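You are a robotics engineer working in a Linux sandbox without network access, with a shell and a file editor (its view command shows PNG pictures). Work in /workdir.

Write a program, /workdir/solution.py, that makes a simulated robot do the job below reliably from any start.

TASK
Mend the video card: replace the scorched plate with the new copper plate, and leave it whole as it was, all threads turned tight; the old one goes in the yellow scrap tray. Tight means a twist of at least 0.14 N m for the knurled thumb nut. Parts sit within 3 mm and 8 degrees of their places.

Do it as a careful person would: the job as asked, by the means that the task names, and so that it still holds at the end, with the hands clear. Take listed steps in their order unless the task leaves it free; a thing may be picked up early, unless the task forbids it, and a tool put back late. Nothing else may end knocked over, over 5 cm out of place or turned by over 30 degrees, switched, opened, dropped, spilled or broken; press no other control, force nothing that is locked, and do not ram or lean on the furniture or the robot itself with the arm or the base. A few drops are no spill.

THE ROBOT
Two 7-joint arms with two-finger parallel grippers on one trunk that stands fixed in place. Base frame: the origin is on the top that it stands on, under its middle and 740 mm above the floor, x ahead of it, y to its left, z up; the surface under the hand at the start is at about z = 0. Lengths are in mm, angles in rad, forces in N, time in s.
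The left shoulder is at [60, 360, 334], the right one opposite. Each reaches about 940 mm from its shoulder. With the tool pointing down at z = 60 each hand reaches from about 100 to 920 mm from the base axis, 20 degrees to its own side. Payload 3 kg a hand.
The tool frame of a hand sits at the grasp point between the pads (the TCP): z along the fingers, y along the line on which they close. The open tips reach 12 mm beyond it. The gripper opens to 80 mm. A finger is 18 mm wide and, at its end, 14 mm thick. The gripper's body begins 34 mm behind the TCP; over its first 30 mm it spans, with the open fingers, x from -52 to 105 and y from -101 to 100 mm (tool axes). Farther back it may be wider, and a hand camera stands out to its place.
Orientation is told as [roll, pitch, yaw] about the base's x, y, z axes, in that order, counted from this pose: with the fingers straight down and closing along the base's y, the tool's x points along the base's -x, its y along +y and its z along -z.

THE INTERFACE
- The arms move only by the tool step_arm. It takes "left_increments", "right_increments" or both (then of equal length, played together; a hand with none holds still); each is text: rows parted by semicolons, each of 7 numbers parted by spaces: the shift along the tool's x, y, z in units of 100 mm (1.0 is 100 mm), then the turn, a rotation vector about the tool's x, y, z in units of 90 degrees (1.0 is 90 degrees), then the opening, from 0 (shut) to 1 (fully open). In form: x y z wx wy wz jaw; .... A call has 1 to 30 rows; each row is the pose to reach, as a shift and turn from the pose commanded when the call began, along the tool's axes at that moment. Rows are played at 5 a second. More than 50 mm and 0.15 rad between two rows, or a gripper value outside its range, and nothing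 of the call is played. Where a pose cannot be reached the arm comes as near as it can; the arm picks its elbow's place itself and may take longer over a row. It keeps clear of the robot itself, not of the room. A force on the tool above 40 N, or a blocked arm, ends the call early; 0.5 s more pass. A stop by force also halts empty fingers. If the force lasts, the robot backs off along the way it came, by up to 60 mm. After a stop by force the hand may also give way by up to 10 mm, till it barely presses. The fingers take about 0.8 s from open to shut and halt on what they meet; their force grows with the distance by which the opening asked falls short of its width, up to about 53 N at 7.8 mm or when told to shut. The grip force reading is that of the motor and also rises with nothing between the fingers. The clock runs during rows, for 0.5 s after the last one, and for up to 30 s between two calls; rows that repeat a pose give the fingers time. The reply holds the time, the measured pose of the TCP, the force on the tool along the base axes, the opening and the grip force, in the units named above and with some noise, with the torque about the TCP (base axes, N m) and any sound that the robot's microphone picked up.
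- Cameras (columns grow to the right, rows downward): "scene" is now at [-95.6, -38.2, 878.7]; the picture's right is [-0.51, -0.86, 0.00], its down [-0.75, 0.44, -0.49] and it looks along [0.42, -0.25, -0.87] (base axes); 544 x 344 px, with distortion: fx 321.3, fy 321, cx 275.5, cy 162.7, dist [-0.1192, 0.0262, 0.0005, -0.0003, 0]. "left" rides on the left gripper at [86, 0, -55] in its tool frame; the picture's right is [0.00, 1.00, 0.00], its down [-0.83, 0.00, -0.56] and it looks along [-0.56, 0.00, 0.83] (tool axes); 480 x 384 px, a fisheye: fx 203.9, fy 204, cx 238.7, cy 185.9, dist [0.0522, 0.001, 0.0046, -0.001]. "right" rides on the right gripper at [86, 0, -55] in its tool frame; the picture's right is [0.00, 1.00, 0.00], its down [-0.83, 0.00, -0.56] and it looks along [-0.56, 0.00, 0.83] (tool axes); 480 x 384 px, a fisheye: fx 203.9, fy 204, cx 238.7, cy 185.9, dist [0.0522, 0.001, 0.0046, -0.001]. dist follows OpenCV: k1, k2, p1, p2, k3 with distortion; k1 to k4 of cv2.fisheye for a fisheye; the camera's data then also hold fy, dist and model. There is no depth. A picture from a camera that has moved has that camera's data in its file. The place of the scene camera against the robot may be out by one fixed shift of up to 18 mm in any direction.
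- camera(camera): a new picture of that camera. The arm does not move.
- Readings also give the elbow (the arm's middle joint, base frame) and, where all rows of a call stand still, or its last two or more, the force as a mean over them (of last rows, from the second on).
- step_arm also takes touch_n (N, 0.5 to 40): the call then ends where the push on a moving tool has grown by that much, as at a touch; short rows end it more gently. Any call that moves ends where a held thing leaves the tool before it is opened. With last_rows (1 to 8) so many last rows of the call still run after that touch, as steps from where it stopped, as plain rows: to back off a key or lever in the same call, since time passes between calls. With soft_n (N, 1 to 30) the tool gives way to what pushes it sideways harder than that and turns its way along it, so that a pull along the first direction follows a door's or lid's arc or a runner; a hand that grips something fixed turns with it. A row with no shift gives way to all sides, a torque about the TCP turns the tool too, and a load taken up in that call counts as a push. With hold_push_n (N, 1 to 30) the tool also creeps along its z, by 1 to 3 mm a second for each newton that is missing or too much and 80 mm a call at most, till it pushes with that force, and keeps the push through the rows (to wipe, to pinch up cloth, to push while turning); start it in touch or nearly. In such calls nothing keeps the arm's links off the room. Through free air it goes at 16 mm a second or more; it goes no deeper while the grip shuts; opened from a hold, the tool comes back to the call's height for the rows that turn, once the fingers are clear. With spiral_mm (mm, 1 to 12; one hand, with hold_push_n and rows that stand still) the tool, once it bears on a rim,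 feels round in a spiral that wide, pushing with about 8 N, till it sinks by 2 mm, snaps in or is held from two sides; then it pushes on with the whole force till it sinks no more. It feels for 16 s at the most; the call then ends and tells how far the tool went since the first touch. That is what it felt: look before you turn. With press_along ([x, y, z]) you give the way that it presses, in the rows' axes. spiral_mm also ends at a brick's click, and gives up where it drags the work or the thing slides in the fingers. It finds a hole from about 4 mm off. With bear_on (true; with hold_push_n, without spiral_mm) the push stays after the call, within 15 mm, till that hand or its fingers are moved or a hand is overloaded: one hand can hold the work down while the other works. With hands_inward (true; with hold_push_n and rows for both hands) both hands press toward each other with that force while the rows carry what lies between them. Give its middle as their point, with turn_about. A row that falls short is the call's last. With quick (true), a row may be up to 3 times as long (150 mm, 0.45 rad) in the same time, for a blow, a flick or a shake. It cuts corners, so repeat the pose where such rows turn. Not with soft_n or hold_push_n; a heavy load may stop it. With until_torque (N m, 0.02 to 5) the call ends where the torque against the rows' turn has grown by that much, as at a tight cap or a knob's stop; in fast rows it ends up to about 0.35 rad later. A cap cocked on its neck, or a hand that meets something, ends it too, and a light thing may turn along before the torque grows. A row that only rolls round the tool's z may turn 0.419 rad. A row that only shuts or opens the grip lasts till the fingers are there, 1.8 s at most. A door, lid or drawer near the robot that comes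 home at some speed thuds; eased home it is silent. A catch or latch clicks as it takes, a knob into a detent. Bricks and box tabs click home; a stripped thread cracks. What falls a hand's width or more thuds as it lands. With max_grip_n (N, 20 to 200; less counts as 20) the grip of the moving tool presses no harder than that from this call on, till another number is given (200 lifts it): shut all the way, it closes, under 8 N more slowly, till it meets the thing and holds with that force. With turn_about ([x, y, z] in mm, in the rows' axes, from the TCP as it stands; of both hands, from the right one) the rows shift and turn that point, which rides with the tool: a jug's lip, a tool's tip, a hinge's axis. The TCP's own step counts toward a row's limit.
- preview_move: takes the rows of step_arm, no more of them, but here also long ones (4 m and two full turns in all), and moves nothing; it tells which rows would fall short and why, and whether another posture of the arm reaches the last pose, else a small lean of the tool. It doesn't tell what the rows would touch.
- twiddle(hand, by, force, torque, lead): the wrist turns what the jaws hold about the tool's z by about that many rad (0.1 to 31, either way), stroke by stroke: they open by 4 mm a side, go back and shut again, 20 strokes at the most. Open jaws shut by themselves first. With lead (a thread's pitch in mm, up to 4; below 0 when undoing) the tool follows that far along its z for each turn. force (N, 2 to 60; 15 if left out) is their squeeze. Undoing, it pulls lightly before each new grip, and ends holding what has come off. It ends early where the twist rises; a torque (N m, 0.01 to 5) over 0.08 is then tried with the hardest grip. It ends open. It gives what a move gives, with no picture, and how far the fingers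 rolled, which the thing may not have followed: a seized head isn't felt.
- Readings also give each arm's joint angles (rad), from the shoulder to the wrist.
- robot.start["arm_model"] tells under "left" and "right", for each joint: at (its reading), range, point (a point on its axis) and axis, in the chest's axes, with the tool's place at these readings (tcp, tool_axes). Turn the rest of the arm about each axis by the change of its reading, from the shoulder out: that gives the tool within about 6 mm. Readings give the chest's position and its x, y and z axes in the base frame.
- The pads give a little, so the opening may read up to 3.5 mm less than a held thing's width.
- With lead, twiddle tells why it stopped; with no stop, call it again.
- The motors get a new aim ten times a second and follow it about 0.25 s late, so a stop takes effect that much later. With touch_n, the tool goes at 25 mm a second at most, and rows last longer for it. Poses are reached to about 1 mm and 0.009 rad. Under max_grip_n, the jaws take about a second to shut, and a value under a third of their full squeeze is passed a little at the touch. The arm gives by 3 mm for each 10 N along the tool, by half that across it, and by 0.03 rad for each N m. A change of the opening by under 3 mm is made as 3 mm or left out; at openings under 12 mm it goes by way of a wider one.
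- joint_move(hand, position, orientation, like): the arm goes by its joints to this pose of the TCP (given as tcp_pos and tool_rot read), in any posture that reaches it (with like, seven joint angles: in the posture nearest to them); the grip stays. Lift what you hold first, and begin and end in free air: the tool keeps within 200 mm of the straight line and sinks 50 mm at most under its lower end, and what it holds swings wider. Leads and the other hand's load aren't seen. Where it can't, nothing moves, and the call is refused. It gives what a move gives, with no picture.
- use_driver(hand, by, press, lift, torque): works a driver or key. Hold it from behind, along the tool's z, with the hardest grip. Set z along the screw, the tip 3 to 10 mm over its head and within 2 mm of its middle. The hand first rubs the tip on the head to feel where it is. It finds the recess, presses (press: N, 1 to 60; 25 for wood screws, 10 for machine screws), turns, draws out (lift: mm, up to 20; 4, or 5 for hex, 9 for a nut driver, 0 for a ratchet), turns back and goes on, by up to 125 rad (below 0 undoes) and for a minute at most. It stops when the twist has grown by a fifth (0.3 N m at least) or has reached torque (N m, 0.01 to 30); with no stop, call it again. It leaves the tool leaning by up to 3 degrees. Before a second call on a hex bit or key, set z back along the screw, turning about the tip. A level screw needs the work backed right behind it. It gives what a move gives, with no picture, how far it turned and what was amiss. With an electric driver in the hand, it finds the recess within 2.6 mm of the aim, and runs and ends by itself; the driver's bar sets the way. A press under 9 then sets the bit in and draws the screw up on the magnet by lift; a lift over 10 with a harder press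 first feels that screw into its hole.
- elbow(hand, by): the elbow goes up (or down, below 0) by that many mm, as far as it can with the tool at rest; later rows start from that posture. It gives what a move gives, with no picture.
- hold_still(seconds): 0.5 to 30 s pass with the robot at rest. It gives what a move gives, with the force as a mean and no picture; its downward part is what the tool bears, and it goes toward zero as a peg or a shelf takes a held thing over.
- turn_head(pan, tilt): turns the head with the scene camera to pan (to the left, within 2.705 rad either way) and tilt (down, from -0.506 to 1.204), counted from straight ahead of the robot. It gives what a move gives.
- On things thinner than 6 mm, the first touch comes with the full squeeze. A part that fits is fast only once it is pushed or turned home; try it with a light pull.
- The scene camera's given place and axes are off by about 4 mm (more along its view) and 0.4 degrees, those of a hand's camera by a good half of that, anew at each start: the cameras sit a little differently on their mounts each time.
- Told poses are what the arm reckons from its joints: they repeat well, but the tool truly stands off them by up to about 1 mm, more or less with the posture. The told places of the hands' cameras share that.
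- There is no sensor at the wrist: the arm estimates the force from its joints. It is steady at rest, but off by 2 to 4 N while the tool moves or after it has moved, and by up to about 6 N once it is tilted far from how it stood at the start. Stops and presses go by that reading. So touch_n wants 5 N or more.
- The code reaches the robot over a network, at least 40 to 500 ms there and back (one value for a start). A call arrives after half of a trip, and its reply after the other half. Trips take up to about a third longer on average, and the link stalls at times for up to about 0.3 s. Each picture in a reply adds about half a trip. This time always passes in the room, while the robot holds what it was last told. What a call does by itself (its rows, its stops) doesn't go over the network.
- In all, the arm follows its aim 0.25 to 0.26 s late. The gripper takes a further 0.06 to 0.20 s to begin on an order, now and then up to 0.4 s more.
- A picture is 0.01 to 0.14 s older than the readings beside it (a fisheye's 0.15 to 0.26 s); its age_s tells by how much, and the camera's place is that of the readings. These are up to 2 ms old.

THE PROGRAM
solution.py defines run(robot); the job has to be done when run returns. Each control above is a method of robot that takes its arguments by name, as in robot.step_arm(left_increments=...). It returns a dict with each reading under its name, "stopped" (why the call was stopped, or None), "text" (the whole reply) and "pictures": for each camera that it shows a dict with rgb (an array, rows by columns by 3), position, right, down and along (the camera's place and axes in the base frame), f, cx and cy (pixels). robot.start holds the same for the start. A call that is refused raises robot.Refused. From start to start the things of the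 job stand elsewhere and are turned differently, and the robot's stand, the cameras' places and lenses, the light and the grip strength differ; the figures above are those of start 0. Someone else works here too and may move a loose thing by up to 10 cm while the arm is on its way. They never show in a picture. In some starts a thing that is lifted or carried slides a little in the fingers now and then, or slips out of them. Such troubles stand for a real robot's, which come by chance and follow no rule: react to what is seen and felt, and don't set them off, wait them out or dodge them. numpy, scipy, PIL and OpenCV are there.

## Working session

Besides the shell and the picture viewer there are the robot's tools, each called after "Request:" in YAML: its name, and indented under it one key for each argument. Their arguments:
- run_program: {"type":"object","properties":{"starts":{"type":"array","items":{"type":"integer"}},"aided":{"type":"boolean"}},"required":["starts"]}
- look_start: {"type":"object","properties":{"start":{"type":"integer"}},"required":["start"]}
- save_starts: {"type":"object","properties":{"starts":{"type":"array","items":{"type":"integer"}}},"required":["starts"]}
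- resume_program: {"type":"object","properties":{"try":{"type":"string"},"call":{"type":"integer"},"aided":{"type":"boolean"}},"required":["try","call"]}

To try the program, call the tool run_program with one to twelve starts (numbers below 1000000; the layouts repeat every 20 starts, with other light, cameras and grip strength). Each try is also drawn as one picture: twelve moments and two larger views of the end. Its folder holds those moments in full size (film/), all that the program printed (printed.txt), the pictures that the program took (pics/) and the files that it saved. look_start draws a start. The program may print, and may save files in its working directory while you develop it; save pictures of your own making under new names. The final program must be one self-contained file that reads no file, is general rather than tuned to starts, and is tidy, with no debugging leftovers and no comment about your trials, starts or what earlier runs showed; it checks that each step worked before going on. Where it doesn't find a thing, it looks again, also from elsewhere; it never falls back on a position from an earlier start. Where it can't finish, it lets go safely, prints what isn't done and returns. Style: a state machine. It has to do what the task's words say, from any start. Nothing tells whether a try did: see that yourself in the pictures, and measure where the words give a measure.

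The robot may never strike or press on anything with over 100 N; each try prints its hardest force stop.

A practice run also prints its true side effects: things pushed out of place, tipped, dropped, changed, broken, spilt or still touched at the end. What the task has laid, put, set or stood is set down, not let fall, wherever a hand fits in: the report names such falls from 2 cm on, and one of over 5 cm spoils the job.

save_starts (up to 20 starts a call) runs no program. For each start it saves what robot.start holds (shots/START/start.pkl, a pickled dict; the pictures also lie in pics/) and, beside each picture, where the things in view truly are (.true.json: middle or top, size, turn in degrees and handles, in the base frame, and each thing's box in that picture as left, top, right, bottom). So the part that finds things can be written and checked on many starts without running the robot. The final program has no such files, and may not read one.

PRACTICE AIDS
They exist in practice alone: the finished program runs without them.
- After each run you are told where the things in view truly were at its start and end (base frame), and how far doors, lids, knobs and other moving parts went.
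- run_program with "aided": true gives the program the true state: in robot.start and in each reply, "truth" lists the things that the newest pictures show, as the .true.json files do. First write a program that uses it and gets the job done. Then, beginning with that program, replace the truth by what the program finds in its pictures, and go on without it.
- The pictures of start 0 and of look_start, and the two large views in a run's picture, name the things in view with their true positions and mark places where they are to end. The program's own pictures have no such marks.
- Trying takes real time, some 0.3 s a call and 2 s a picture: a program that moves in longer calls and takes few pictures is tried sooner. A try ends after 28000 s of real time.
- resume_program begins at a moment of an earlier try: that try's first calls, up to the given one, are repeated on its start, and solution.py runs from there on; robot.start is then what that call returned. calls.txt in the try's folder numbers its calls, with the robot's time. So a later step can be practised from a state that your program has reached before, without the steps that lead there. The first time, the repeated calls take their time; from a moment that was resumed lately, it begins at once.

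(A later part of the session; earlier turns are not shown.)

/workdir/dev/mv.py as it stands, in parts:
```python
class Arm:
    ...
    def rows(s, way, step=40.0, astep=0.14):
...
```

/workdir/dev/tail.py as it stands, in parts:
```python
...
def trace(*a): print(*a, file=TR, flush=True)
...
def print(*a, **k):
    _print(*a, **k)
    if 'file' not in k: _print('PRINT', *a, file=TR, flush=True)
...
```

Request:
run_program:
  starts: [122,124,136,135,139,130,131,118,119,125,109,113]
  aided: true

```text
start 122: the program ran to its end; ended at 1599 s after 682 calls; force stops 5, the hardest at 57 N; side effects: none; picture: runs/039_start122/film.png
truly, at the start (base frame, mm): copper plate middle [218.0, -487.0, 16.0], turned -87.0 degrees; wide heat sink middle [245.0, -280.0, 30.0], turned -90.0 degrees; card fan middle [245.0, -247.0, 42.0], turned -90.0 degrees; card fan middle [245.0, -313.0, 42.0], turned -90.0 degrees; fan shroud middle [245.0, -280.0, 37.0], turned -90.0 degrees; knurled thumb nut middle [245.0, -194.0, 64.0], turned -90.0 degrees; knurled thumb nut middle [245.0, -366.0, 64.0], turned -90.0 degrees; yellow scrap tray top [366.0, -568.0, 4.0], turned 90.0 degrees; video card leaflet middle [576.0, -216.0, 133.0], turned -107.0 degrees; yellow scrap tray middle [366.0, -568.0, 12.0], turned -90.0 degrees; plate holder middle [219.0, -526.0, 7.0], turned -87.0 degrees
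truly, at the end (base frame, mm): copper plate middle [245.0, -280.0, 17.0], turned -90.0 degrees; wide heat sink middle [245.0, -279.0, 30.0], turned -90.0 degrees; card fan middle [245.0, -246.0, 42.0], turned -90.0 degrees; card fan middle [244.0, -312.0, 42.0], turned -90.0 degrees; fan shroud middle [245.0, -280.0, 37.0], turned -91.0 degrees; knurled thumb nut middle [245.0, -194.0, 64.0], turned -147.0 degrees; knurled thumb nut middle [245.0, -366.0, 64.0], turned 70.0 degrees; scorched plate middle [367.0, -569.0, 7.0], turned -90.0 degrees; yellow scrap tray top [366.0, -568.0, 4.0], turned 90.0 degrees
Trouble at "put the heat sink and the shroud back": the shroud does not go into its place.
Trouble at "put the heat sink and the shroud back": the shroud does not go into its place.
Trouble at "put the thumb nuts back": the second nut is not where it was.
The second nut is tight with 0.30 N m.
The first nut is tight with 0.42 N m.
The card is mended.
end t1599 calls 682

start 124: the program ran to its end; ended at 906 s after 425 calls; force stops 0; side effects: none; picture: runs/039_start124/film.png
truly, at the start (base frame, mm): copper plate middle [104.0, 174.0, 16.0], turned -163.0 degrees; wide heat sink middle [258.0, 194.0, 30.0], turned -135.0 degrees; card fan middle [281.0, 218.0, 42.0], turned -135.0 degrees; card fan middle [235.0, 171.0, 42.0], turned -135.0 degrees; fan shroud middle [258.0, 194.0, 37.0], turned -135.0 degrees; knurled thumb nut middle [319.0, 255.0, 64.0], turned -135.0 degrees; knurled thumb nut middle [197.0, 134.0, 64.0], turned -135.0 degrees; yellow scrap tray top [140.0, -95.0, 4.0], turned 45.0 degrees; video card leaflet middle [454.0, 43.0, 133.0], turned -154.0 degrees; green keycap middle [584.0, 533.0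, 6.0], turned -49.0 degrees; red keycap middle [618.0, 498.0, 6.0], turned -139.0 degrees; purple keycap middle [621.0, 574.0, 6.0], turned -135.0 degrees; orange keycap middle [657.0, 534.0, 6.0], turned -49.0 degrees; white keycap middle [659.0, 462.0, 6.0], turned -128.0 degrees; black keycap middle [659.0, 606.0, 6.0], turned -140.0 degrees; yellow keycap middle [694.0, 494.0, 6.0], turned -129.0 degrees
truly, at the end (base frame, mm): wide heat sink middle [258.0, 194.0, 30.0], turned -136.0 degrees; card fan middle [282.0, 217.0, 42.0], turned -136.0 degrees; card fan middle [235.0, 172.0, 42.0], turned -136.0 degrees; fan shroud middle [258.0, 195.0, 37.0], turned -136.0 degrees; knurled thumb nut middle [319.0, 255.0, 64.0], turned -144.0 degrees; knurled thumb nut middle [197.0, 134.0, 64.0], turned 127.0 degrees; scorched plate middle [139.0, -93.0, 7.0], turned -1.0 degrees; yellow scrap tray top [140.0, -95.0, 4.0], turned 45.0 degrees
The second nut is tight with 0.49 N m.
The first nut is tight with 0.25 N m.
The card is mended.
end t906 calls 425

start 136: the program ran to its end; ended at 1629 s after 768 calls; force stops 2, the hardest at 40 N; side effects: none; picture: runs/039_start136/film.png
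truly, at the start (base frame, mm): copper plate middle [278.0, 55.0, 16.0], turned 20.0 degrees; wide heat sink middle [95.0, -124.0, 30.0], turned 45.0 degrees; card fan middle [72.0, -147.0, 42.0], turned 45.0 degrees; card fan middle [119.0, -100.0, 42.0], turned 45.0 degrees; fan shroud middle [95.0, -124.0, 37.0], turned 45.0 degrees; knurled thumb nut middle [35.0, -185.0, 64.0], turned 45.0 degrees; knurled thumb nut middle [156.0, -63.0, 64.0], turned 45.0 degrees; yellow scrap tray top [214.0, 166.0, 4.0], turned -135.0 degrees; plate holder middle [314.0, 68.0, 7.0], turned 20.0 degrees
truly, at the end (base frame, mm): wide heat sink middle [96.0, -124.0, 30.0], turned 45.0 degrees; card fan middle [73.0, -147.0, 42.0], turned 45.0 degrees; card fan middle [119.0, -101.0, 42.0], turned 45.0 degrees; fan shroud middle [96.0, -125.0, 37.0], turned 45.0 degrees; knurled thumb nut middle [35.0, -185.0, 64.0], turned -49.0 degrees; knurled thumb nut middle [156.0, -63.0, 64.0], turned -87.0 degrees; scorched plate middle [213.0, 165.0, 7.0], turned 45.0 degrees; yellow scrap tray top [214.0, 166.0, 4.0], turned -135.0 degrees
Trouble at "undo the thumb nuts": the arm found no way.
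Trouble at "put the heat sink and the shroud back": the shroud slipped out of the fingers.
The second nut is tight with 0.34 N m.
The first nut is tight with 0.38 N m.
The card is mended.
end t1629 calls 768

start 135: the program ran to its end; ended at 2233 s after 981 calls; force stops 1, the hardest at 40 N; side effects: none; picture: runs/039_start135/film.png
truly, at the start (base frame, mm): copper plate middle [219.0, -79.0, 16.0], turned 60.0 degrees; wide heat sink middle [25.0, -124.0, 30.0], turned 45.0 degrees; card fan middle [1.0, -147.0, 42.0], turned 45.0 degrees; card fan middle [48.0, -100.0, 42.0], turned 45.0 degrees; fan shroud middle [25.0, -124.0, 37.0], turned 45.0 degrees; knurled thumb nut middle [-36.0, -185.0, 64.0], turned 45.0 degrees; knurled thumb nut middle [86.0, -63.0, 64.0], turned 45.0 degrees; yellow scrap tray top [143.0, 165.0, 4.0], turned -135.0 degrees; plate holder middle [239.0, -45.0, 7.0], turned 60.0 degrees
truly, at the end (base frame, mm): wide heat sink middle [25.0, -124.0, 30.0], turned 45.0 degrees; card fan middle [2.0, -147.0, 42.0], turned 45.0 degrees; card fan middle [48.0, -101.0, 42.0], turned 45.0 degrees; fan shroud middle [25.0, -124.0, 37.0], turned 45.0 degrees; knurled thumb nut middle [-36.0, -185.0, 64.0], turned -16.0 degrees; knurled thumb nut middle [86.0, -63.0, 64.0], turned -116.0 degrees; scorched plate middle [144.0, 164.0, 7.0], turned 45.0 degrees; yellow scrap tray top [143.0, 166.0, 4.0], turned -135.0 degrees
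The second nut is tight with 0.23 N m.
The first nut is tight with 0.33 N m.
The card is mended.
end t2232 calls 981

start 139: the program ran to its end; ended at 866 s after 434 calls; force stops 0; side effects: none; picture: runs/039_start139/film.png
truly, at the start (base frame, mm): copper plate middle [113.0, -136.0, 16.0], turned -91.0 degrees; wide heat sink middle [195.0, -30.0, 30.0], turned -90.0 degrees; card fan middle [195.0, 3.0, 42.0], turned -90.0 degrees; card fan middle [195.0, -63.0, 42.0], turned -90.0 degrees; fan shroud middle [195.0, -30.0, 37.0], turned -90.0 degrees; knurled thumb nut middle [195.0, 56.0, 64.0], turned -90.0 degrees; knurled thumb nut middle [195.0, -116.0, 64.0], turned -90.0 degrees; yellow scrap tray top [316.0, -318.0, 4.0], turned 90.0 degrees; video card leaflet middle [551.0, -3.0, 133.0], turned -96.0 degrees; yellow scrap tray middle [316.0, -318.0, 12.0], turned -90.0 degrees; screen care kit leaflet middle [901.0, -40.0, 133.0], turned 90.0 degrees
truly, at the end (base frame, mm): wide heat sink middle [195.0, -30.0, 30.0], turned -91.0 degrees; card fan middle [195.0, 3.0, 42.0], turned -91.0 degrees; card fan middle [195.0, -63.0, 42.0], turned -91.0 degrees; fan shroud middle [195.0, -30.0, 37.0], turned -91.0 degrees; knurled thumb nut middle [195.0, 56.0, 64.0], turned -45.0 degrees; knurled thumb nut middle [195.0, -116.0, 64.0], turned -158.0 degrees; scorched plate middle [317.0, -318.0, 7.0], turned -90.0 degrees; yellow scrap tray top [316.0, -318.0, 4.0], turned 90.0 degrees
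Trouble at "put the heat sink and the shroud back": the shroud is not where it was.
The second nut is tight with 0.40 N m.
The first nut is tight with 0.30 N m.
The card is mended.
end t866 calls 434

start 130: the program ran to its end; ended at 1239 s after 535 calls; force stops 2, the hardest at 46 N; side effects: none; picture: runs/039_start130/film.png
truly, at the start (base frame, mm): copper plate middle [218.0, -531.0, 16.0], turned -88.0 degrees; wide heat sink middle [245.0, -280.0, 30.0], turned -90.0 degrees; card fan middle [245.0, -247.0, 42.0], turned -90.0 degrees; card fan middle [245.0, -313.0, 42.0], turned -90.0 degrees; fan shroud middle [245.0, -280.0, 37.0], turned -90.0 degrees; knurled thumb nut middle [245.0, -194.0, 64.0], turned -90.0 degrees; knurled thumb nut middle [245.0, -366.0, 64.0], turned -90.0 degrees; yellow scrap tray top [366.0, -568.0, 4.0], turned 90.0 degrees; video card leaflet middle [564.0, -231.0, 133.0], turned -87.0 degrees; yellow scrap tray middle [366.0, -568.0, 12.0], turned -90.0 degrees; plate holder middle [220.0, -570.0, 7.0], turned -88.0 degrees
truly, at the end (base frame, mm): copper plate middle [245.0, -280.0, 17.0], turned -90.0 degrees; wide heat sink middle [245.0, -281.0, 30.0], turned -90.0 degrees; card fan middle [245.0, -248.0, 42.0], turned -90.0 degrees; card fan middle [244.0, -314.0, 42.0], turned -90.0 degrees; fan shroud middle [244.0, -280.0, 37.0], turned -90.0 degrees; knurled thumb nut middle [245.0, -194.0, 64.0], turned 168.0 degrees; knurled thumb nut middle [245.0, -366.0, 64.0], turned 92.0 degrees; scorched plate middle [365.0, -569.0, 7.0], turned -89.0 degrees; yellow scrap tray top [366.0, -568.0, 4.0], turned 90.0 degrees
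Trouble at "put the thumb nuts back": the second nut does not go into its place.
The second nut is tight with 0.38 N m.
The first nut is tight with 0.34 N m.
The card is mended.
end t1239 calls 535

start 131: the program ran to its end; ended at 1255 s after 589 calls; force stops 0; side effects: none; picture: runs/039_start131/film.png
truly, at the start (base frame, mm): copper plate middle [142.0, -541.0, 16.0], turned -72.0 degrees; wide heat sink middle [245.0, -380.0, 30.0], turned -90.0 degrees; card fan middle [245.0, -347.0, 42.0], turned -90.0 degrees; card fan middle [245.0, -413.0, 42.0], turned -90.0 degrees; fan shroud middle [245.0, -380.0, 37.0], turned -90.0 degrees; knurled thumb nut middle [245.0, -294.0, 64.0], turned -90.0 degrees; knurled thumb nut middle [245.0, -466.0, 64.0], turned -90.0 degrees; yellow scrap tray top [366.0, -668.0, 4.0], turned 90.0 degrees; video card leaflet middle [530.0, -334.0, 133.0], turned -79.0 degrees; plate holder middle [154.0, -578.0, 7.0], turned -72.0 degrees; white keycap middle [339.0, 92.0, 6.0], turned -83.0 degrees; red keycap middle [285.0, 89.0, 6.0], turned -94.0 degrees; yellow keycap middle [341.0, 141.0, 6.0], turned -84.0 degrees
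truly, at the end (base frame, mm): wide heat sink middle [245.0, -380.0, 30.0], turned -90.0 degrees; card fan middle [245.0, -347.0, 42.0], turned -90.0 degrees; card fan middle [245.0, -413.0, 42.0], turned -90.0 degrees; fan shroud middle [244.0, -380.0, 37.0], turned -90.0 degrees; knurled thumb nut middle [245.0, -294.0, 64.0], turned 154.0 degrees; knurled thumb nut middle [245.0, -466.0, 64.0], turned 84.0 degrees; scorched plate middle [369.0, -667.0, 7.0], turned -45.0 degrees; yellow scrap tray top [366.0, -668.0, 4.0], turned 90.0 degrees
The second nut is tight with 0.36 N m.
The first nut is tight with 0.45 N m.
The card is mended.
end t1255 calls 589

start 118: the program ran to its end; ended at 1618 s after 688 calls; force stops 0; side effects: none; picture: runs/039_start118/film.png
truly, at the start (base frame, mm): copper plate middle [179.0, -531.0, 16.0], turned -99.0 degrees; wide heat sink middle [245.0, -330.0, 30.0], turned -90.0 degrees; card fan middle [245.0, -297.0, 42.0], turned -90.0 degrees; card fan middle [245.0, -363.0, 42.0], turned -90.0 degrees; fan shroud middle [245.0, -330.0, 37.0], turned -90.0 degrees; knurled thumb nut middle [245.0, -244.0, 64.0], turned -90.0 degrees; knurled thumb nut middle [245.0, -416.0, 64.0], turned -90.0 degrees; yellow scrap tray top [366.0, -618.0, 4.0], turned 90.0 degrees; video card leaflet middle [457.0, -316.0, 133.0], turned -77.0 degrees; yellow scrap tray middle [366.0, -618.0, 12.0], turned -90.0 degrees; white keycap middle [339.0, 142.0, 6.0], turned -83.0 degrees; plate holder middle [173.0, -570.0, 7.0], turned -99.0 degrees; yellow keycap middle [341.0, 191.0, 6.0], turned -84.0 degrees
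truly, at the end (base frame, mm): wide heat sink middle [245.0, -330.0, 30.0], turned -90.0 degrees; card fan middle [245.0, -298.0, 42.0], turned -90.0 degrees; card fan middle [244.0, -363.0, 42.0], turned -90.0 degrees; fan shroud middle [245.0, -330.0, 37.0], turned -90.0 degrees; knurled thumb nut middle [245.0, -244.0, 64.0], turned 180.0 degrees; knurled thumb nut middle [245.0, -416.0, 64.0], turned -160.0 degrees; scorched plate middle [367.0, -619.0, 7.0], turned -180.0 degrees; yellow scrap tray top [366.0, -618.0, 4.0], turned 90.0 degrees
Trouble at "put the heat sink and the shroud back": the arm found no way.
The second nut is tight with 0.25 N m.
The first nut is tight with 0.25 N m.
The card is mended.
end t1618 calls 688

start 119: the program ran to its end; ended at 965 s after 447 calls; force stops 1, the hardest at 40 N; side effects: none; picture: runs/039_start119/film.png
truly, at the start (base frame, mm): copper plate middle [113.0, -136.0, 16.0], turned -91.0 degrees; wide heat sink middle [195.0, -30.0, 30.0], turned -90.0 degrees; card fan middle [195.0, 3.0, 42.0], turned -90.0 degrees; card fan middle [195.0, -63.0, 42.0], turned -90.0 degrees; fan shroud middle [195.0, -30.0, 37.0], turned -90.0 degrees; knurled thumb nut middle [195.0, 56.0, 64.0], turned -90.0 degrees; knurled thumb nut middle [195.0, -116.0, 64.0], turned -90.0 degrees; yellow scrap tray top [316.0, -318.0, 4.0], turned 90.0 degrees; video card leaflet middle [551.0, -3.0, 133.0], turned -96.0 degrees; screen care kit leaflet middle [901.0, -40.0, 133.0], turned 90.0 degrees; yellow scrap tray middle [316.0, -318.0, 12.0], turned -90.0 degrees
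truly, at the end (base frame, mm): wide heat sink middle [195.0, -30.0, 30.0], turned -91.0 degrees; card fan middle [195.0, 3.0, 42.0], turned -91.0 degrees; card fan middle [195.0, -63.0, 42.0], turned -90.0 degrees; fan shroud middle [194.0, -30.0, 37.0], turned -90.0 degrees; knurled thumb nut middle [195.0, 56.0, 64.0], turned -45.0 degrees; knurled thumb nut middle [195.0, -116.0, 64.0], turned 162.0 degrees; scorched plate middle [318.0, -319.0, 7.0], turned -90.0 degrees; yellow scrap tray top [316.0, -318.0, 4.0], turned 90.0 degrees; shortcut keypad middle [195.0, 670.0, 15.0], turned -90.0 degrees
The second nut is tight with 0.42 N m.
The first nut is tight with 0.22 N m.
The card is mended.
end t965 calls 447

start 125: the program ran to its end; ended at 869 s after 413 calls; force stops 1, the hardest at 60 N; side effects: none; picture: runs/039_start125/film.png
truly, at the start (base frame, mm): copper plate middle [92.0, -108.0, 16.0], turned -87.0 degrees; wide heat sink middle [195.0, 70.0, 30.0], turned -90.0 degrees; card fan middle [195.0, 103.0, 42.0], turned -90.0 degrees; card fan middle [195.0, 37.0, 42.0], turned -90.0 degrees; fan shroud middle [195.0, 70.0, 37.0], turned -90.0 degrees; knurled thumb nut middle [195.0, 156.0, 64.0], turned -90.0 degrees; knurled thumb nut middle [195.0, -16.0, 64.0], turned -90.0 degrees; yellow scrap tray top [316.0, -218.0, 4.0], turned 90.0 degrees; video card leaflet middle [548.0, 100.0, 133.0], turned -81.0 degrees
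truly, at the end (base frame, mm): wide heat sink middle [195.0, 70.0, 30.0], turned -90.0 degrees; card fan middle [195.0, 103.0, 42.0], turned -90.0 degrees; card fan middle [194.0, 38.0, 42.0], turned -90.0 degrees; fan shroud middle [195.0, 69.0, 37.0], turned -91.0 degrees; knurled thumb nut middle [195.0, 156.0, 64.0], turned -110.0 degrees; knurled thumb nut middle [195.0, -16.0, 64.0], turned -165.0 degrees; scorched plate middle [314.0, -218.0, 7.0], turned -90.0 degrees; yellow scrap tray top [316.0, -218.0, 4.0], turned 90.0 degrees; shortcut keypad middle [195.0, 770.0, 15.0], turned -90.0 degrees
The second nut is tight with 0.40 N m.
The first nut is tight with 0.20 N m.
The card is mended.
end t869 calls 413

start 109: the program ran to its end; ended at 1196 s after 541 calls; force stops 0; side effects: none; picture: runs/039_start109/film.png
truly, at the start (base frame, mm): copper plate middle [96.0, 203.0, 16.0], turned -118.0 degrees; wide heat sink middle [258.0, 194.0, 30.0], turned -135.0 degrees; card fan middle [281.0, 218.0, 42.0], turned -135.0 degrees; card fan middle [235.0, 171.0, 42.0], turned -135.0 degrees; fan shroud middle [258.0, 194.0, 37.0], turned -135.0 degrees; knurled thumb nut middle [319.0, 255.0, 64.0], turned -135.0 degrees; knurled thumb nut middle [197.0, 134.0, 64.0], turned -135.0 degrees; yellow scrap tray top [140.0, -95.0, 4.0], turned 45.0 degrees; video card leaflet middle [493.0, 64.0, 133.0], turned -127.0 degrees; green keycap middle [584.0, 533.0, 6.0], turned -49.0 degrees; red keycap middle [618.0, 498.0, 6.0], turned -139.0 degrees; purple keycap middle [621.0, 574.0, 6.0], turned -135.0 degrees
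truly, at the end (base frame, mm): wide heat sink middle [258.0, 194.0, 30.0], turned -135.0 degrees; card fan middle [281.0, 218.0, 42.0], turned -135.0 degrees; card fan middle [235.0, 171.0, 42.0], turned -135.0 degrees; fan shroud middle [258.0, 195.0, 37.0], turned -136.0 degrees; knurled thumb nut middle [319.0, 255.0, 64.0], turned 116.0 degrees; knurled thumb nut middle [197.0, 134.0, 64.0], turned 26.0 degrees; scorched plate middle [143.0, -90.0, 7.0], turned 134.0 degrees; yellow scrap tray top [140.0, -95.0, 4.0], turned 45.0 degrees
Trouble at "put the thumb nuts back": the second nut is not where it was.
Trouble at "put the thumb nuts back": the second nut slid in the fingers.
Trouble at "put things right after a trouble": the second nut is not where it was.
The second nut is tight with 0.56 N m.
The first nut is tight with 0.39 N m.
The card is mended.
end t1196 calls 541

start 113: the program ran to its end; ended at 1708 s after 763 calls; force stops 1, the hardest at 40 N; side effects: none; picture: runs/039_start113/film.png
truly, at the start (base frame, mm): copper plate middle [145.0, -585.0, 16.0], turned -118.0 degrees; wide heat sink middle [245.0, -380.0, 30.0], turned -90.0 degrees; card fan middle [245.0, -347.0, 42.0], turned -90.0 degrees; card fan middle [245.0, -413.0, 42.0], turned -90.0 degrees; fan shroud middle [245.0, -380.0, 37.0], turned -90.0 degrees; knurled thumb nut middle [245.0, -294.0, 64.0], turned -90.0 degrees; knurled thumb nut middle [245.0, -466.0, 64.0], turned -90.0 degrees; yellow scrap tray top [366.0, -668.0, 4.0], turned 90.0 degrees; video card leaflet middle [442.0, -350.0, 133.0], turned -76.0 degrees; plate holder middle [127.0, -620.0, 7.0], turned -118.0 degrees; white keycap middle [339.0, 92.0, 6.0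], turned -83.0 degrees
truly, at the end (base frame, mm): wide heat sink middle [245.0, -379.0, 30.0], turned -90.0 degrees; card fan middle [245.0, -346.0, 42.0], turned -90.0 degrees; card fan middle [245.0, -412.0, 42.0], turned -90.0 degrees; fan shroud middle [245.0, -379.0, 37.0], turned -90.0 degrees; knurled thumb nut middle [245.0, -294.0, 64.0], turned -94.0 degrees; knurled thumb nut middle [245.0, -466.0, 64.0], turned 88.0 degrees; scorched plate middle [368.0, -662.0, 7.0], turned -90.0 degrees; yellow scrap tray top [366.0, -668.0, 4.0], turned 90.0 degrees
Trouble at "find the card, the tray and the copper plate": the shroud does not show clearly.
Trouble at "put the thumb nuts back": the second nut slipped out of the fingers.
The second nut is tight with 0.36 N m.
Trouble at "put the thumb nuts back": the first nut is not where it was.
Trouble at "put the thumb nuts back": the first nut slid in the fingers.
The first nut is tight with 0.42 N m.
The card is mended.
end t1708 calls 763
```

```bash
cd /workdir && python3 - <<'EOF'
import re,glob
for d in sorted(glob.glob('runs/039_start*')):
    L=open(d+'/trace.txt').read().split('\n'); seg=None
    for l in L:
        if l.startswith('== TIGHTEN'): seg=[]
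        elif seg is not None and l.startswith('PRINT') :
            # list of probes
            probes=[];cur=[];strokes=0
            for s in seg:
                m=re.search(r'rows(\d+) (\{[^}]*\})?.*Mz (\S+) w (\S+)',s)
                if not m: continue
                n,opt,mz,w=int(m[1]),m[2] or '',float(m[3]),float(m[4])
                if 'max_grip' in opt and n<=3 and (n==1 or not cur): cur.append((w,mz,opt))
                else:
                    if len(cur)>3: probes.append((cur,mz))
                    elif 'max_grip' in opt: strokes+=1
                    cur=[]
            print(d[-3:],'strokes',strokes,'probes',len(probes),l[6:]); 
            for c,b in probes: print('     ',c[0][2][-3:-1],' '.join('%.1f'%x[0] for x in c),'|',' '.join('%d'%round(100*(x[1]-b)) for x in c))
            seg=None
        elif seg is not None: seg.append(l)
EOF
```

```text
109 strokes 10 probes 3 The second nut is tight with 0.56 N m.
      32 18.7 18.7 18.7 18.7 18.7 18.7 18.7 18.7 18.7 18.7 18.7 18.7 18.7 | -1 -6 -4 2 4 3 -8 0 -1 2 -3 -16 3
      36 18.3 18.3 18.3 18.3 18.3 18.3 18.3 18.3 18.3 18.3 18.3 18.3 18.3 | -7 -6 -2 5 -12 -25 -11 2 4 -6 7 22 13
      40 19.9 19.9 19.1 18.7 19.1 19.9 19.9 19.9 19.5 18.7 19.1 19.5 19.9 | -11 36 8 55 80 40 55 50 -3 1 70 48 42
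109 strokes 12 probes 1 The first nut is tight with 0.39 N m.
      32 19.1 19.9 19.9 19.9 19.5 18.7 19.1 19.5 19.9 19.9 19.5 18.7 18.7 | 44 47 33 -23 14 9 47 41 23 1 15 16 26
113 strokes 29 probes 1 The second nut is tight with 0.36 N m.
      32 19.1 18.6 19.4 19.7 20.0 20.0 19.4 18.6 19.1 19.7 20.0 20.0 19.7 | -43 56 43 25 30 19 25 -23 47 41 32 20 29
113 strokes 29 probes 1 The first nut is tight with 0.42 N m.
      32 19.7 19.1 18.6 19.4 19.7 20.0 19.7 19.4 18.6 19.1 19.7 20.0 20.0 | 15 10 3 25 48 49 38 23 19 34 51 43 2
118 strokes 29 probes 1 The second nut is tight with 0.25 N m.
      32 20.0 19.9 19.5 18.6 19.0 19.6 19.9 20.0 19.7 18.9 18.6 19.3 19.7 | -30 21 -10 -8 29 9 33 -15 0 -7 30 44 12
118 strokes 29 probes 1 The first nut is tight with 0.25 N m.
      32 19.5 19.7 20.0 19.7 19.2 18.5 19.2 19.7 20.0 19.9 19.5 18.6 19.0 | 37 48 16 24 4 9 11 10 23 -14 3 -12 40
119 strokes 12 probes 1 The second nut is tight with 0.42 N m.
      32 19.7 19.9 19.9 19.7 18.7 19.0 19.4 19.9 19.9 19.7 19.0 18.7 19.2 | 9 49 20 41 -12 40 51 32 30 21 5 41 38
119 strokes 13 probes 2 The first nut is tight with 0.22 N m.
      32 19.2 18.5 19.2 19.7 19.9 19.9 19.4 18.7 19.0 19.7 19.9 19.9 19.7 | -35 -8 17 -9 18 -7 -14 -43 4 -6 14 18 22
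      36 19.7 19.2 18.5 19.2 19.7 19.9 19.9 19.4 18.7 19.2 19.7 19.9 19.9 | -28 -1 5 32 29 14 -8 -20 -23 27 29 -1 39
122 strokes 12 probes 1 The second nut is tight with 0.30 N m.
      32 19.7 20.1 19.9 19.4 18.5 19.0 19.7 19.9 19.9 19.6 18.9 18.9 19.6 | 6 21 10 -24 -24 40 40 38 25 26 -14 2 9
122 strokes 34 probes 4 The first nut is tight with 0.42 N m.
      32 18.7 19.0 19.6 19.9 19.9 19.6 18.9 18.9 19.6 19.9 19.9 19.4 18.5 | -30 -2 25 5 -1 1 -2 5 6 -7 10 12 1
      40 20.1 19.7 19.2 18.5 | 21 44 57 -6
      40 20.1 19.7 19.4 18.5 | -23 1 -6 -2
      40 20.1 19.7 19.4 18.5 18.5 18.5 19.0 19.6 19.9 19.9 19.4 18.7 18.5 | 19 23 -3 28 29 50 35 54 37 39 -2 -6 33
124 strokes 12 probes 1 The second nut is tight with 0.49 N m.
      32 18.7 18.7 19.1 19.9 19.9 19.5 18.7 18.3 18.3 | -5 31 42 56 15 13 0 6 1
124 strokes 12 probes 1 The first nut is tight with 0.25 N m.
      32 19.1 18.7 19.5 19.9 19.9 19.9 19.1 18.3 19.1 19.9 19.9 19.9 19.5 | -46 38 17 43 24 2 -13 2 28 10 12 -9 22
125 strokes 12 probes 1 The second nut is tight with 0.40 N m.
      32 19.4 19.8 20.1 19.8 19.4 18.6 19.0 19.8 19.8 19.8 19.4 18.6 | 16 45 29 41 20 -4 40 46 53 9 26 18
125 strokes 12 probes 1 The first nut is tight with 0.20 N m.
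      32 19.8 19.4 18.6 19.0 19.8 19.8 20.1 19.8 19.0 18.6 19.4 19.8 20.1 | -11 16 -27 32 11 25 25 24 12 3 24 1 28
130 strokes 12 probes 1 The second nut is tight with 0.38 N m.
      32 19.6 18.8 18.8 19.4 19.8 20.0 19.9 19.5 18.5 19.0 19.5 19.9 20.0 | -9 19 21 47 43 22 34 17 -14 41 45 27 35
130 strokes 29 probes 1 The first nut is tight with 0.34 N m.
      32 19.9 19.5 18.7 18.9 19.6 19.9 20.0 19.7 18.8 18.7 19.4 19.5 19.4 | -13 -5 -5 51 26 13 15 17 -3 51 47 15 11
131 strokes 29 probes 1 The second nut is tight with 0.36 N m.
      32 20.0 20.0 19.7 19.1 18.6 19.4 19.7 20.0 20.0 19.4 18.6 19.1 19.7 | 38 15 28 9 24 46 49 11 14 34 -7 44 29
131 strokes 29 probes 1 The first nut is tight with 0.45 N m.
      32 19.7 18.8 18.8 19.4 20.0 20.0 19.7 19.1 18.6 19.4 19.7 20.0 19.7 | -4 -4 53 42 26 50 41 11 22 57 60 42 30
135 strokes 56 probes 1 The second nut is tight with 0.23 N m.
      32 18.5 19.2 19.6 20.0 20.0 19.2 18.5 | 5 37 13 20 7 -7 -23
135 strokes 59 probes 3 The first nut is tight with 0.33 N m.
      32 18.9 18.5 18.9 19.6 19.6 19.2 18.9 | -6 5 10 11 24 -9 -4
      36 18.9 18.5 18.9 19.6 19.6 19.2 18.9 | -12 -4 24 0 25 1 -2
      40 18.9 18.5 18.9 19.2 19.6 19.2 18.9 | -20 5 26 36 38 -18 -10
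136 strokes 57 probes 1 The second nut is tight with 0.34 N m.
      32 19.2 18.5 19.1 19.7 20.0 19.9 19.6 | -6 7 40 20 41 34 17
136 strokes 29 probes 1 The first nut is tight with 0.38 N m.
      32 19.2 19.7 20.0 19.9 19.5 18.7 19.0 19.6 19.9 19.9 19.6 18.9 18.9 | 5 43 39 32 28 19 45 20 41 19 -6 11 32
139 strokes 12 probes 1 The second nut is tight with 0.40 N m.
      32 19.5 18.6 19.2 19.5 19.8 19.8 19.8 18.9 18.6 19.5 19.8 19.8 19.8 | 2 29 63 42 41 19 34 13 32 26 30 35 17
139 strokes 12 probes 1 The first nut is tight with 0.30 N m.
      32 19.2 18.6 18.9 19.5 19.8 19.8 19.5 18.9 18.9 19.2 19.8 19.8 19.8 | -14 17 23 22 22 31 18 -9 16 55 29 41 35
```

```bash
cd /workdir && for s in 122 125 130 139 109 113; do echo "#### $s"; python3 dev/tr.py 039_start$s | grep -E "FORCE|!|RECOVER" | cut -c1-420; done; grep -n "passed its limit" runs/039_start{122,125,130}/trace.txt | sed -E 's/\[ *-?[0-9.]+ +-?[0-9.]+ +-?[0-9.]+ +-?[0-9.]+ +-?[0-9.]+ +-?[0-9.]+ +-?[0-9.]+ *\]//' | cut -c1-330
```

```text
#### 122
53 UNDO_NUT first r t63 N[245.5 -367.4 76.0]q0.97 FORCE@73 p9(246,-367,88 y-75 t0) N[246.8 -369.4 100.9]q0.89 slide1.44
356 SEAT_COOLER shroud r t701 S[352.6 -281.7 29.0]q0.93 S[352.6 -282.7 68.0]q1.00 slide1.64 S[247.3 -281.6 106.3]q1.00 slide1.87 S[244.7 -280.2 109.7]q1.00 slide0.79 !the shroud does not go into its place.
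387 RECOVER shroud r t742 noplan S[338.4 -72.4 29.0]q0.99
401 SEAT_COOLER shroud r t762 S[338.0 -72.4 29.0]q0.88 S[338.0 -73.6 68.1]q1.00 slide1.66 S[247.4 -280.6 105.9]q1.00 slide1.76 S[245.3 -279.4 111.6]q0.99 slide6.55 !the shroud does not go into its place.
430 RECOVER shroud r t802 noplan S[353.4 -86.7 29.0]q0.95
479 SET_NUT second r t875 p46(145,-130,9 y109 t90)(260,-674,12 y-45 t0) N[172.3 -86.4 24.0]q0.00 !the second nut is not where it was.
490 RECOVER second r t891
1109 TIGHTEN_NUT second r t1019 N[246.3 -194.8 81.0]q1.00 !The second nut is tight with 0.30 N m.
1194 TIGHTEN_NUT first r t1223 N[246.5 -367.4 81.0]q0.78 FORCE@1283 FORCE@1290 FORCE@1298 FORCE@1307 !The first nut is tight with 0.42 N m.
1325 INSPECT None r t1571 !The card is mended.
#### 125
341 TIGHTEN_NUT second l t543 N[194.8 157.3 81.0]q1.00 !The second nut is tight with 0.40 N m.
389 SET_NUT first l t666 p42(317,-96,12 y14 t0) N[317.9 -95.0 24.0]q1.00 p43(317,-96,50 y14 t0) N[316.4 -94.7 62.9]q0.90 slide1.37 p44(197,-16,89 y13 t0) N[196.3 -15.2 101.5]q0.90 slide1.54 FORCE@421 insert True -0.50 p45(195,-16,68 y13 t0) N[195.3 -14.9 81.0]q1.00
427 TIGHTEN_NUT first l t712 N[195.5 -15.0 81.0]q0.94 !The first nut is tight with 0.20 N m.
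475 INSPECT None l t832 !The card is mended.
#### 130
368 SET_NUT second r t681 N[362.2 -173.8 24.0]q1.00 p37(363,-174,50 y-35 t0)(305,-460,12 y-75 t0) N[364.0 -173.5 63.3]q0.86 slide1.29 p38(244,-193,88 y-65 t0)(305,-460,12 y-75 t0) N[245.6 -193.7 102.4]q0.85 slide2.29 FORCE@395 p39(243,-193,88 y-64 t0)(305,-460,12 y-75 t0) N[244.0 -193.2 101.9]q0.80 slide1.54 !the second nut does not go into its place.
401 RECOVER second r t723 p40(364,-248,12 y-64 t0)(305,-460,12 y-75 t0) N[363.4 -247.7 24.0]q1.00
438 TIGHTEN_NUT second r t771 N[244.6 -192.2 81.0]q1.00 !The second nut is tight with 0.38 N m.
528 TIGHTEN_NUT first r t945 N[244.7 -365.5 81.0]q1.00 !The first nut is tight with 0.34 N m.
612 INSPECT None r t1211 !The card is mended.
#### 139
287 SEAT_COOLER shroud r t456 S[256.6 195.6 29.0]q0.00 !the shroud is not where it was.
295 RECOVER shroud r t463
383 TIGHTEN_NUT second r t558 N[195.1 56.2 81.0]q0.91 !The second nut is tight with 0.40 N m.
462 TIGHTEN_NUT first r t714 N[195.9 -114.9 81.0]q1.00 !The first nut is tight with 0.30 N m.
512 INSPECT None r t836 !The card is mended.
#### 109
333 SET_NUT second l t591 p37(241,482,9 y41 t90)(353,354,12 y-81 t0) N[228.5 565.4 24.0]q0.00 !the second nut is not where it was.
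346 RECOVER second l t613
573 SET_NUT second l t640 L[241.5 480.9 19.0]q0.81 p43(241,482,47 y39 t90)(353,354,12 y-81 t0) L[241.9 480.8 57.1]q0.87 slide0.32 p44(320,254,90 y-112 t0)(353,354,12 y-81 t0) L[326.9 261.9 91.4]q0.38 slideinf !the second nut slid in the fingers.
596 RECOVER second l t697 p45(349,442,9 y105 t90)(353,354,12 y-81 t0) L[333.2 442.4 19.0]q0.16 !the second nut is not where it was.
607 RECOVER second l t715
1165 TIGHTEN_NUT second l t827 N[318.0 255.5 79.4]q0.91 !The second nut is tight with 0.56 N m.
1270 TIGHTEN_NUT first l t1028 N[197.7 133.1 81.0]q0.94 !The first nut is tight with 0.39 N m.
1318 INSPECT None l t1152 !The card is mended.
#### 113
1 SURVEY None r t0 !the shroud does not show clearly.
65 RECOVER None r t75
497 SET_NUT second r t903 N[349.0 -545.7 24.0]q0.97 !the second nut slipped out of the fingers.
514 RECOVER second r t930 p47(351,-544,12 y21 t0)(366,-467,12 y0 t0)
859 TIGHTEN_NUT second r t1023 N[245.7 -293.3 81.0]q1.00 !The second nut is tight with 0.36 N m.
943 SET_NUT first r t1290 p56(421,-532,9 y-60 t90) N[365.8 -468.3 24.0]q0.00 !the first nut is not where it was.
953 RECOVER first r t1304
1144 SET_NUT first r t1327 L[417.7 -533.5 19.0]q0.89 p62(420,-531,47 y-62 t90) L[417.0 -532.6 56.3]q0.50 slideinf !the first nut slid in the fingers.
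1162 RECOVER first r t1377 p63(397,-524,9 y-30 t90) L[394.2 -526.2 19.0]q0.87
1523 TIGHTEN_NUT first r t1468 N[244.9 -465.0 81.0]q1.00 FORCE@1595 !The first nut is tight with 0.42 N m.
1615 INSPECT None r t1675 !The card is mended.
runs/039_start122/trace.txt:73:   #62 t94 r rows1 {'max_grip_n': 20} [245.8, -367.6, 70.2] [0.0, -0.202, 2.227] F [0.4, -0.2, 0.5] Mz 0.02 w 19.7   stops so far: 1, the hardest at 40 N | stopped in row 1 (right hand): the force on the tool passed its limit at 40 N (the readings are from after the stop); the commanded pose is now
runs/039_start122/trace.txt:1283:   #623 t1513 r rows14 {'max_grip_n': 40} [242.7, -364.9, 69.3] [0.005, -0.199, -2.363] F [1.4, 0.2, 0.9] Mz -0.14 w 29.8   stops so far: 2, the hardest at 57 N | stopped in row 1 (right hand): the force on the tool passed its limit at 57 N (the readings are from after the stop); the commanded po
runs/039_start122/trace.txt:1290:   #630 t1523 r rows14 {'max_grip_n': 40} [240.4, -368.0, 69.1] [0.003, -0.204, -2.379] F [2.1, -2.3, 1.9] Mz -0.13 w 29.1   stops so far: 3, the hardest at 57 N | stopped in row 1 (right hand): the force on the tool passed its limit at 52 N (the readings are from after the stop); the commanded p
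runs/039_start122/trace.txt:1298:   #638 t1534 r rows14 {'max_grip_n': 40} [240.9, -369.4, 70.1] [0.011, -0.209, -2.376] F [0.9, -1.0, 0.8] Mz -0.21 w 26.0   stops so far: 4, the hardest at 57 N | stopped in row 1 (right hand): the force on the tool passed its limit at 53 N (the readings are from after the stop); the commanded p
runs/039_start122/trace.txt:1307:   #647 t1548 r rows14 {'max_grip_n': 40} [254.8, -364.2, 69.5] [0.005, -0.174, -2.976] F [5.8, 0.1, 1.3] Mz -0.03 w 18.2   stops so far: 5, the hardest at 57 N | stopped in row 8 (right hand): the force on the tool passed its limit at 51 N (the readings are from after the stop); the commanded po
runs/039_start125/trace.txt:421:   #342 t709 l rows3 {'hold_push_n': 5.0, 'spiral_mm': 3} [194.4, -14.5, 72.6] [0.0, -0.002, -0.524] F [0.2, -0.2, 1.7] Mz 0.08 w 20.1   the left tool went since the first touch: [-1.8, 0.6, -9.2] | stops so far: 1, the hardest at 60 N | stopped in row 3 (left hand): the force on the tool passed i
runs/039_start130/trace.txt:394:   #325 t720 r rows8 {'touch_n': 5.0} [244.4, -193.1, 83.2] [0.0, -0.124, 2.622] F [0.7, -0.4, -0.5] Mz 0.08 w 19.6   stops so far: 1, the hardest at 46 N | stopped in row 5 (right hand): the force on the tool passed its limit at 46 N (the readings are from after the stop); the commanded pose is n
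runs/039_start130/trace.txt:395:   #326 t721 r rows3 {'hold_push_n': 5.0, 'spiral_mm': 3} [244.2, -193.1, 83.4] [0.0, -0.124, 2.622] F [1.7, -1.8, 2.7] Mz -0.05 w 19.6   stops so far: 2, the hardest at 46 N | stopped in row 2 (right hand): the force on the tool passed its limit at 40 N (the readings are from after the stop); the
```

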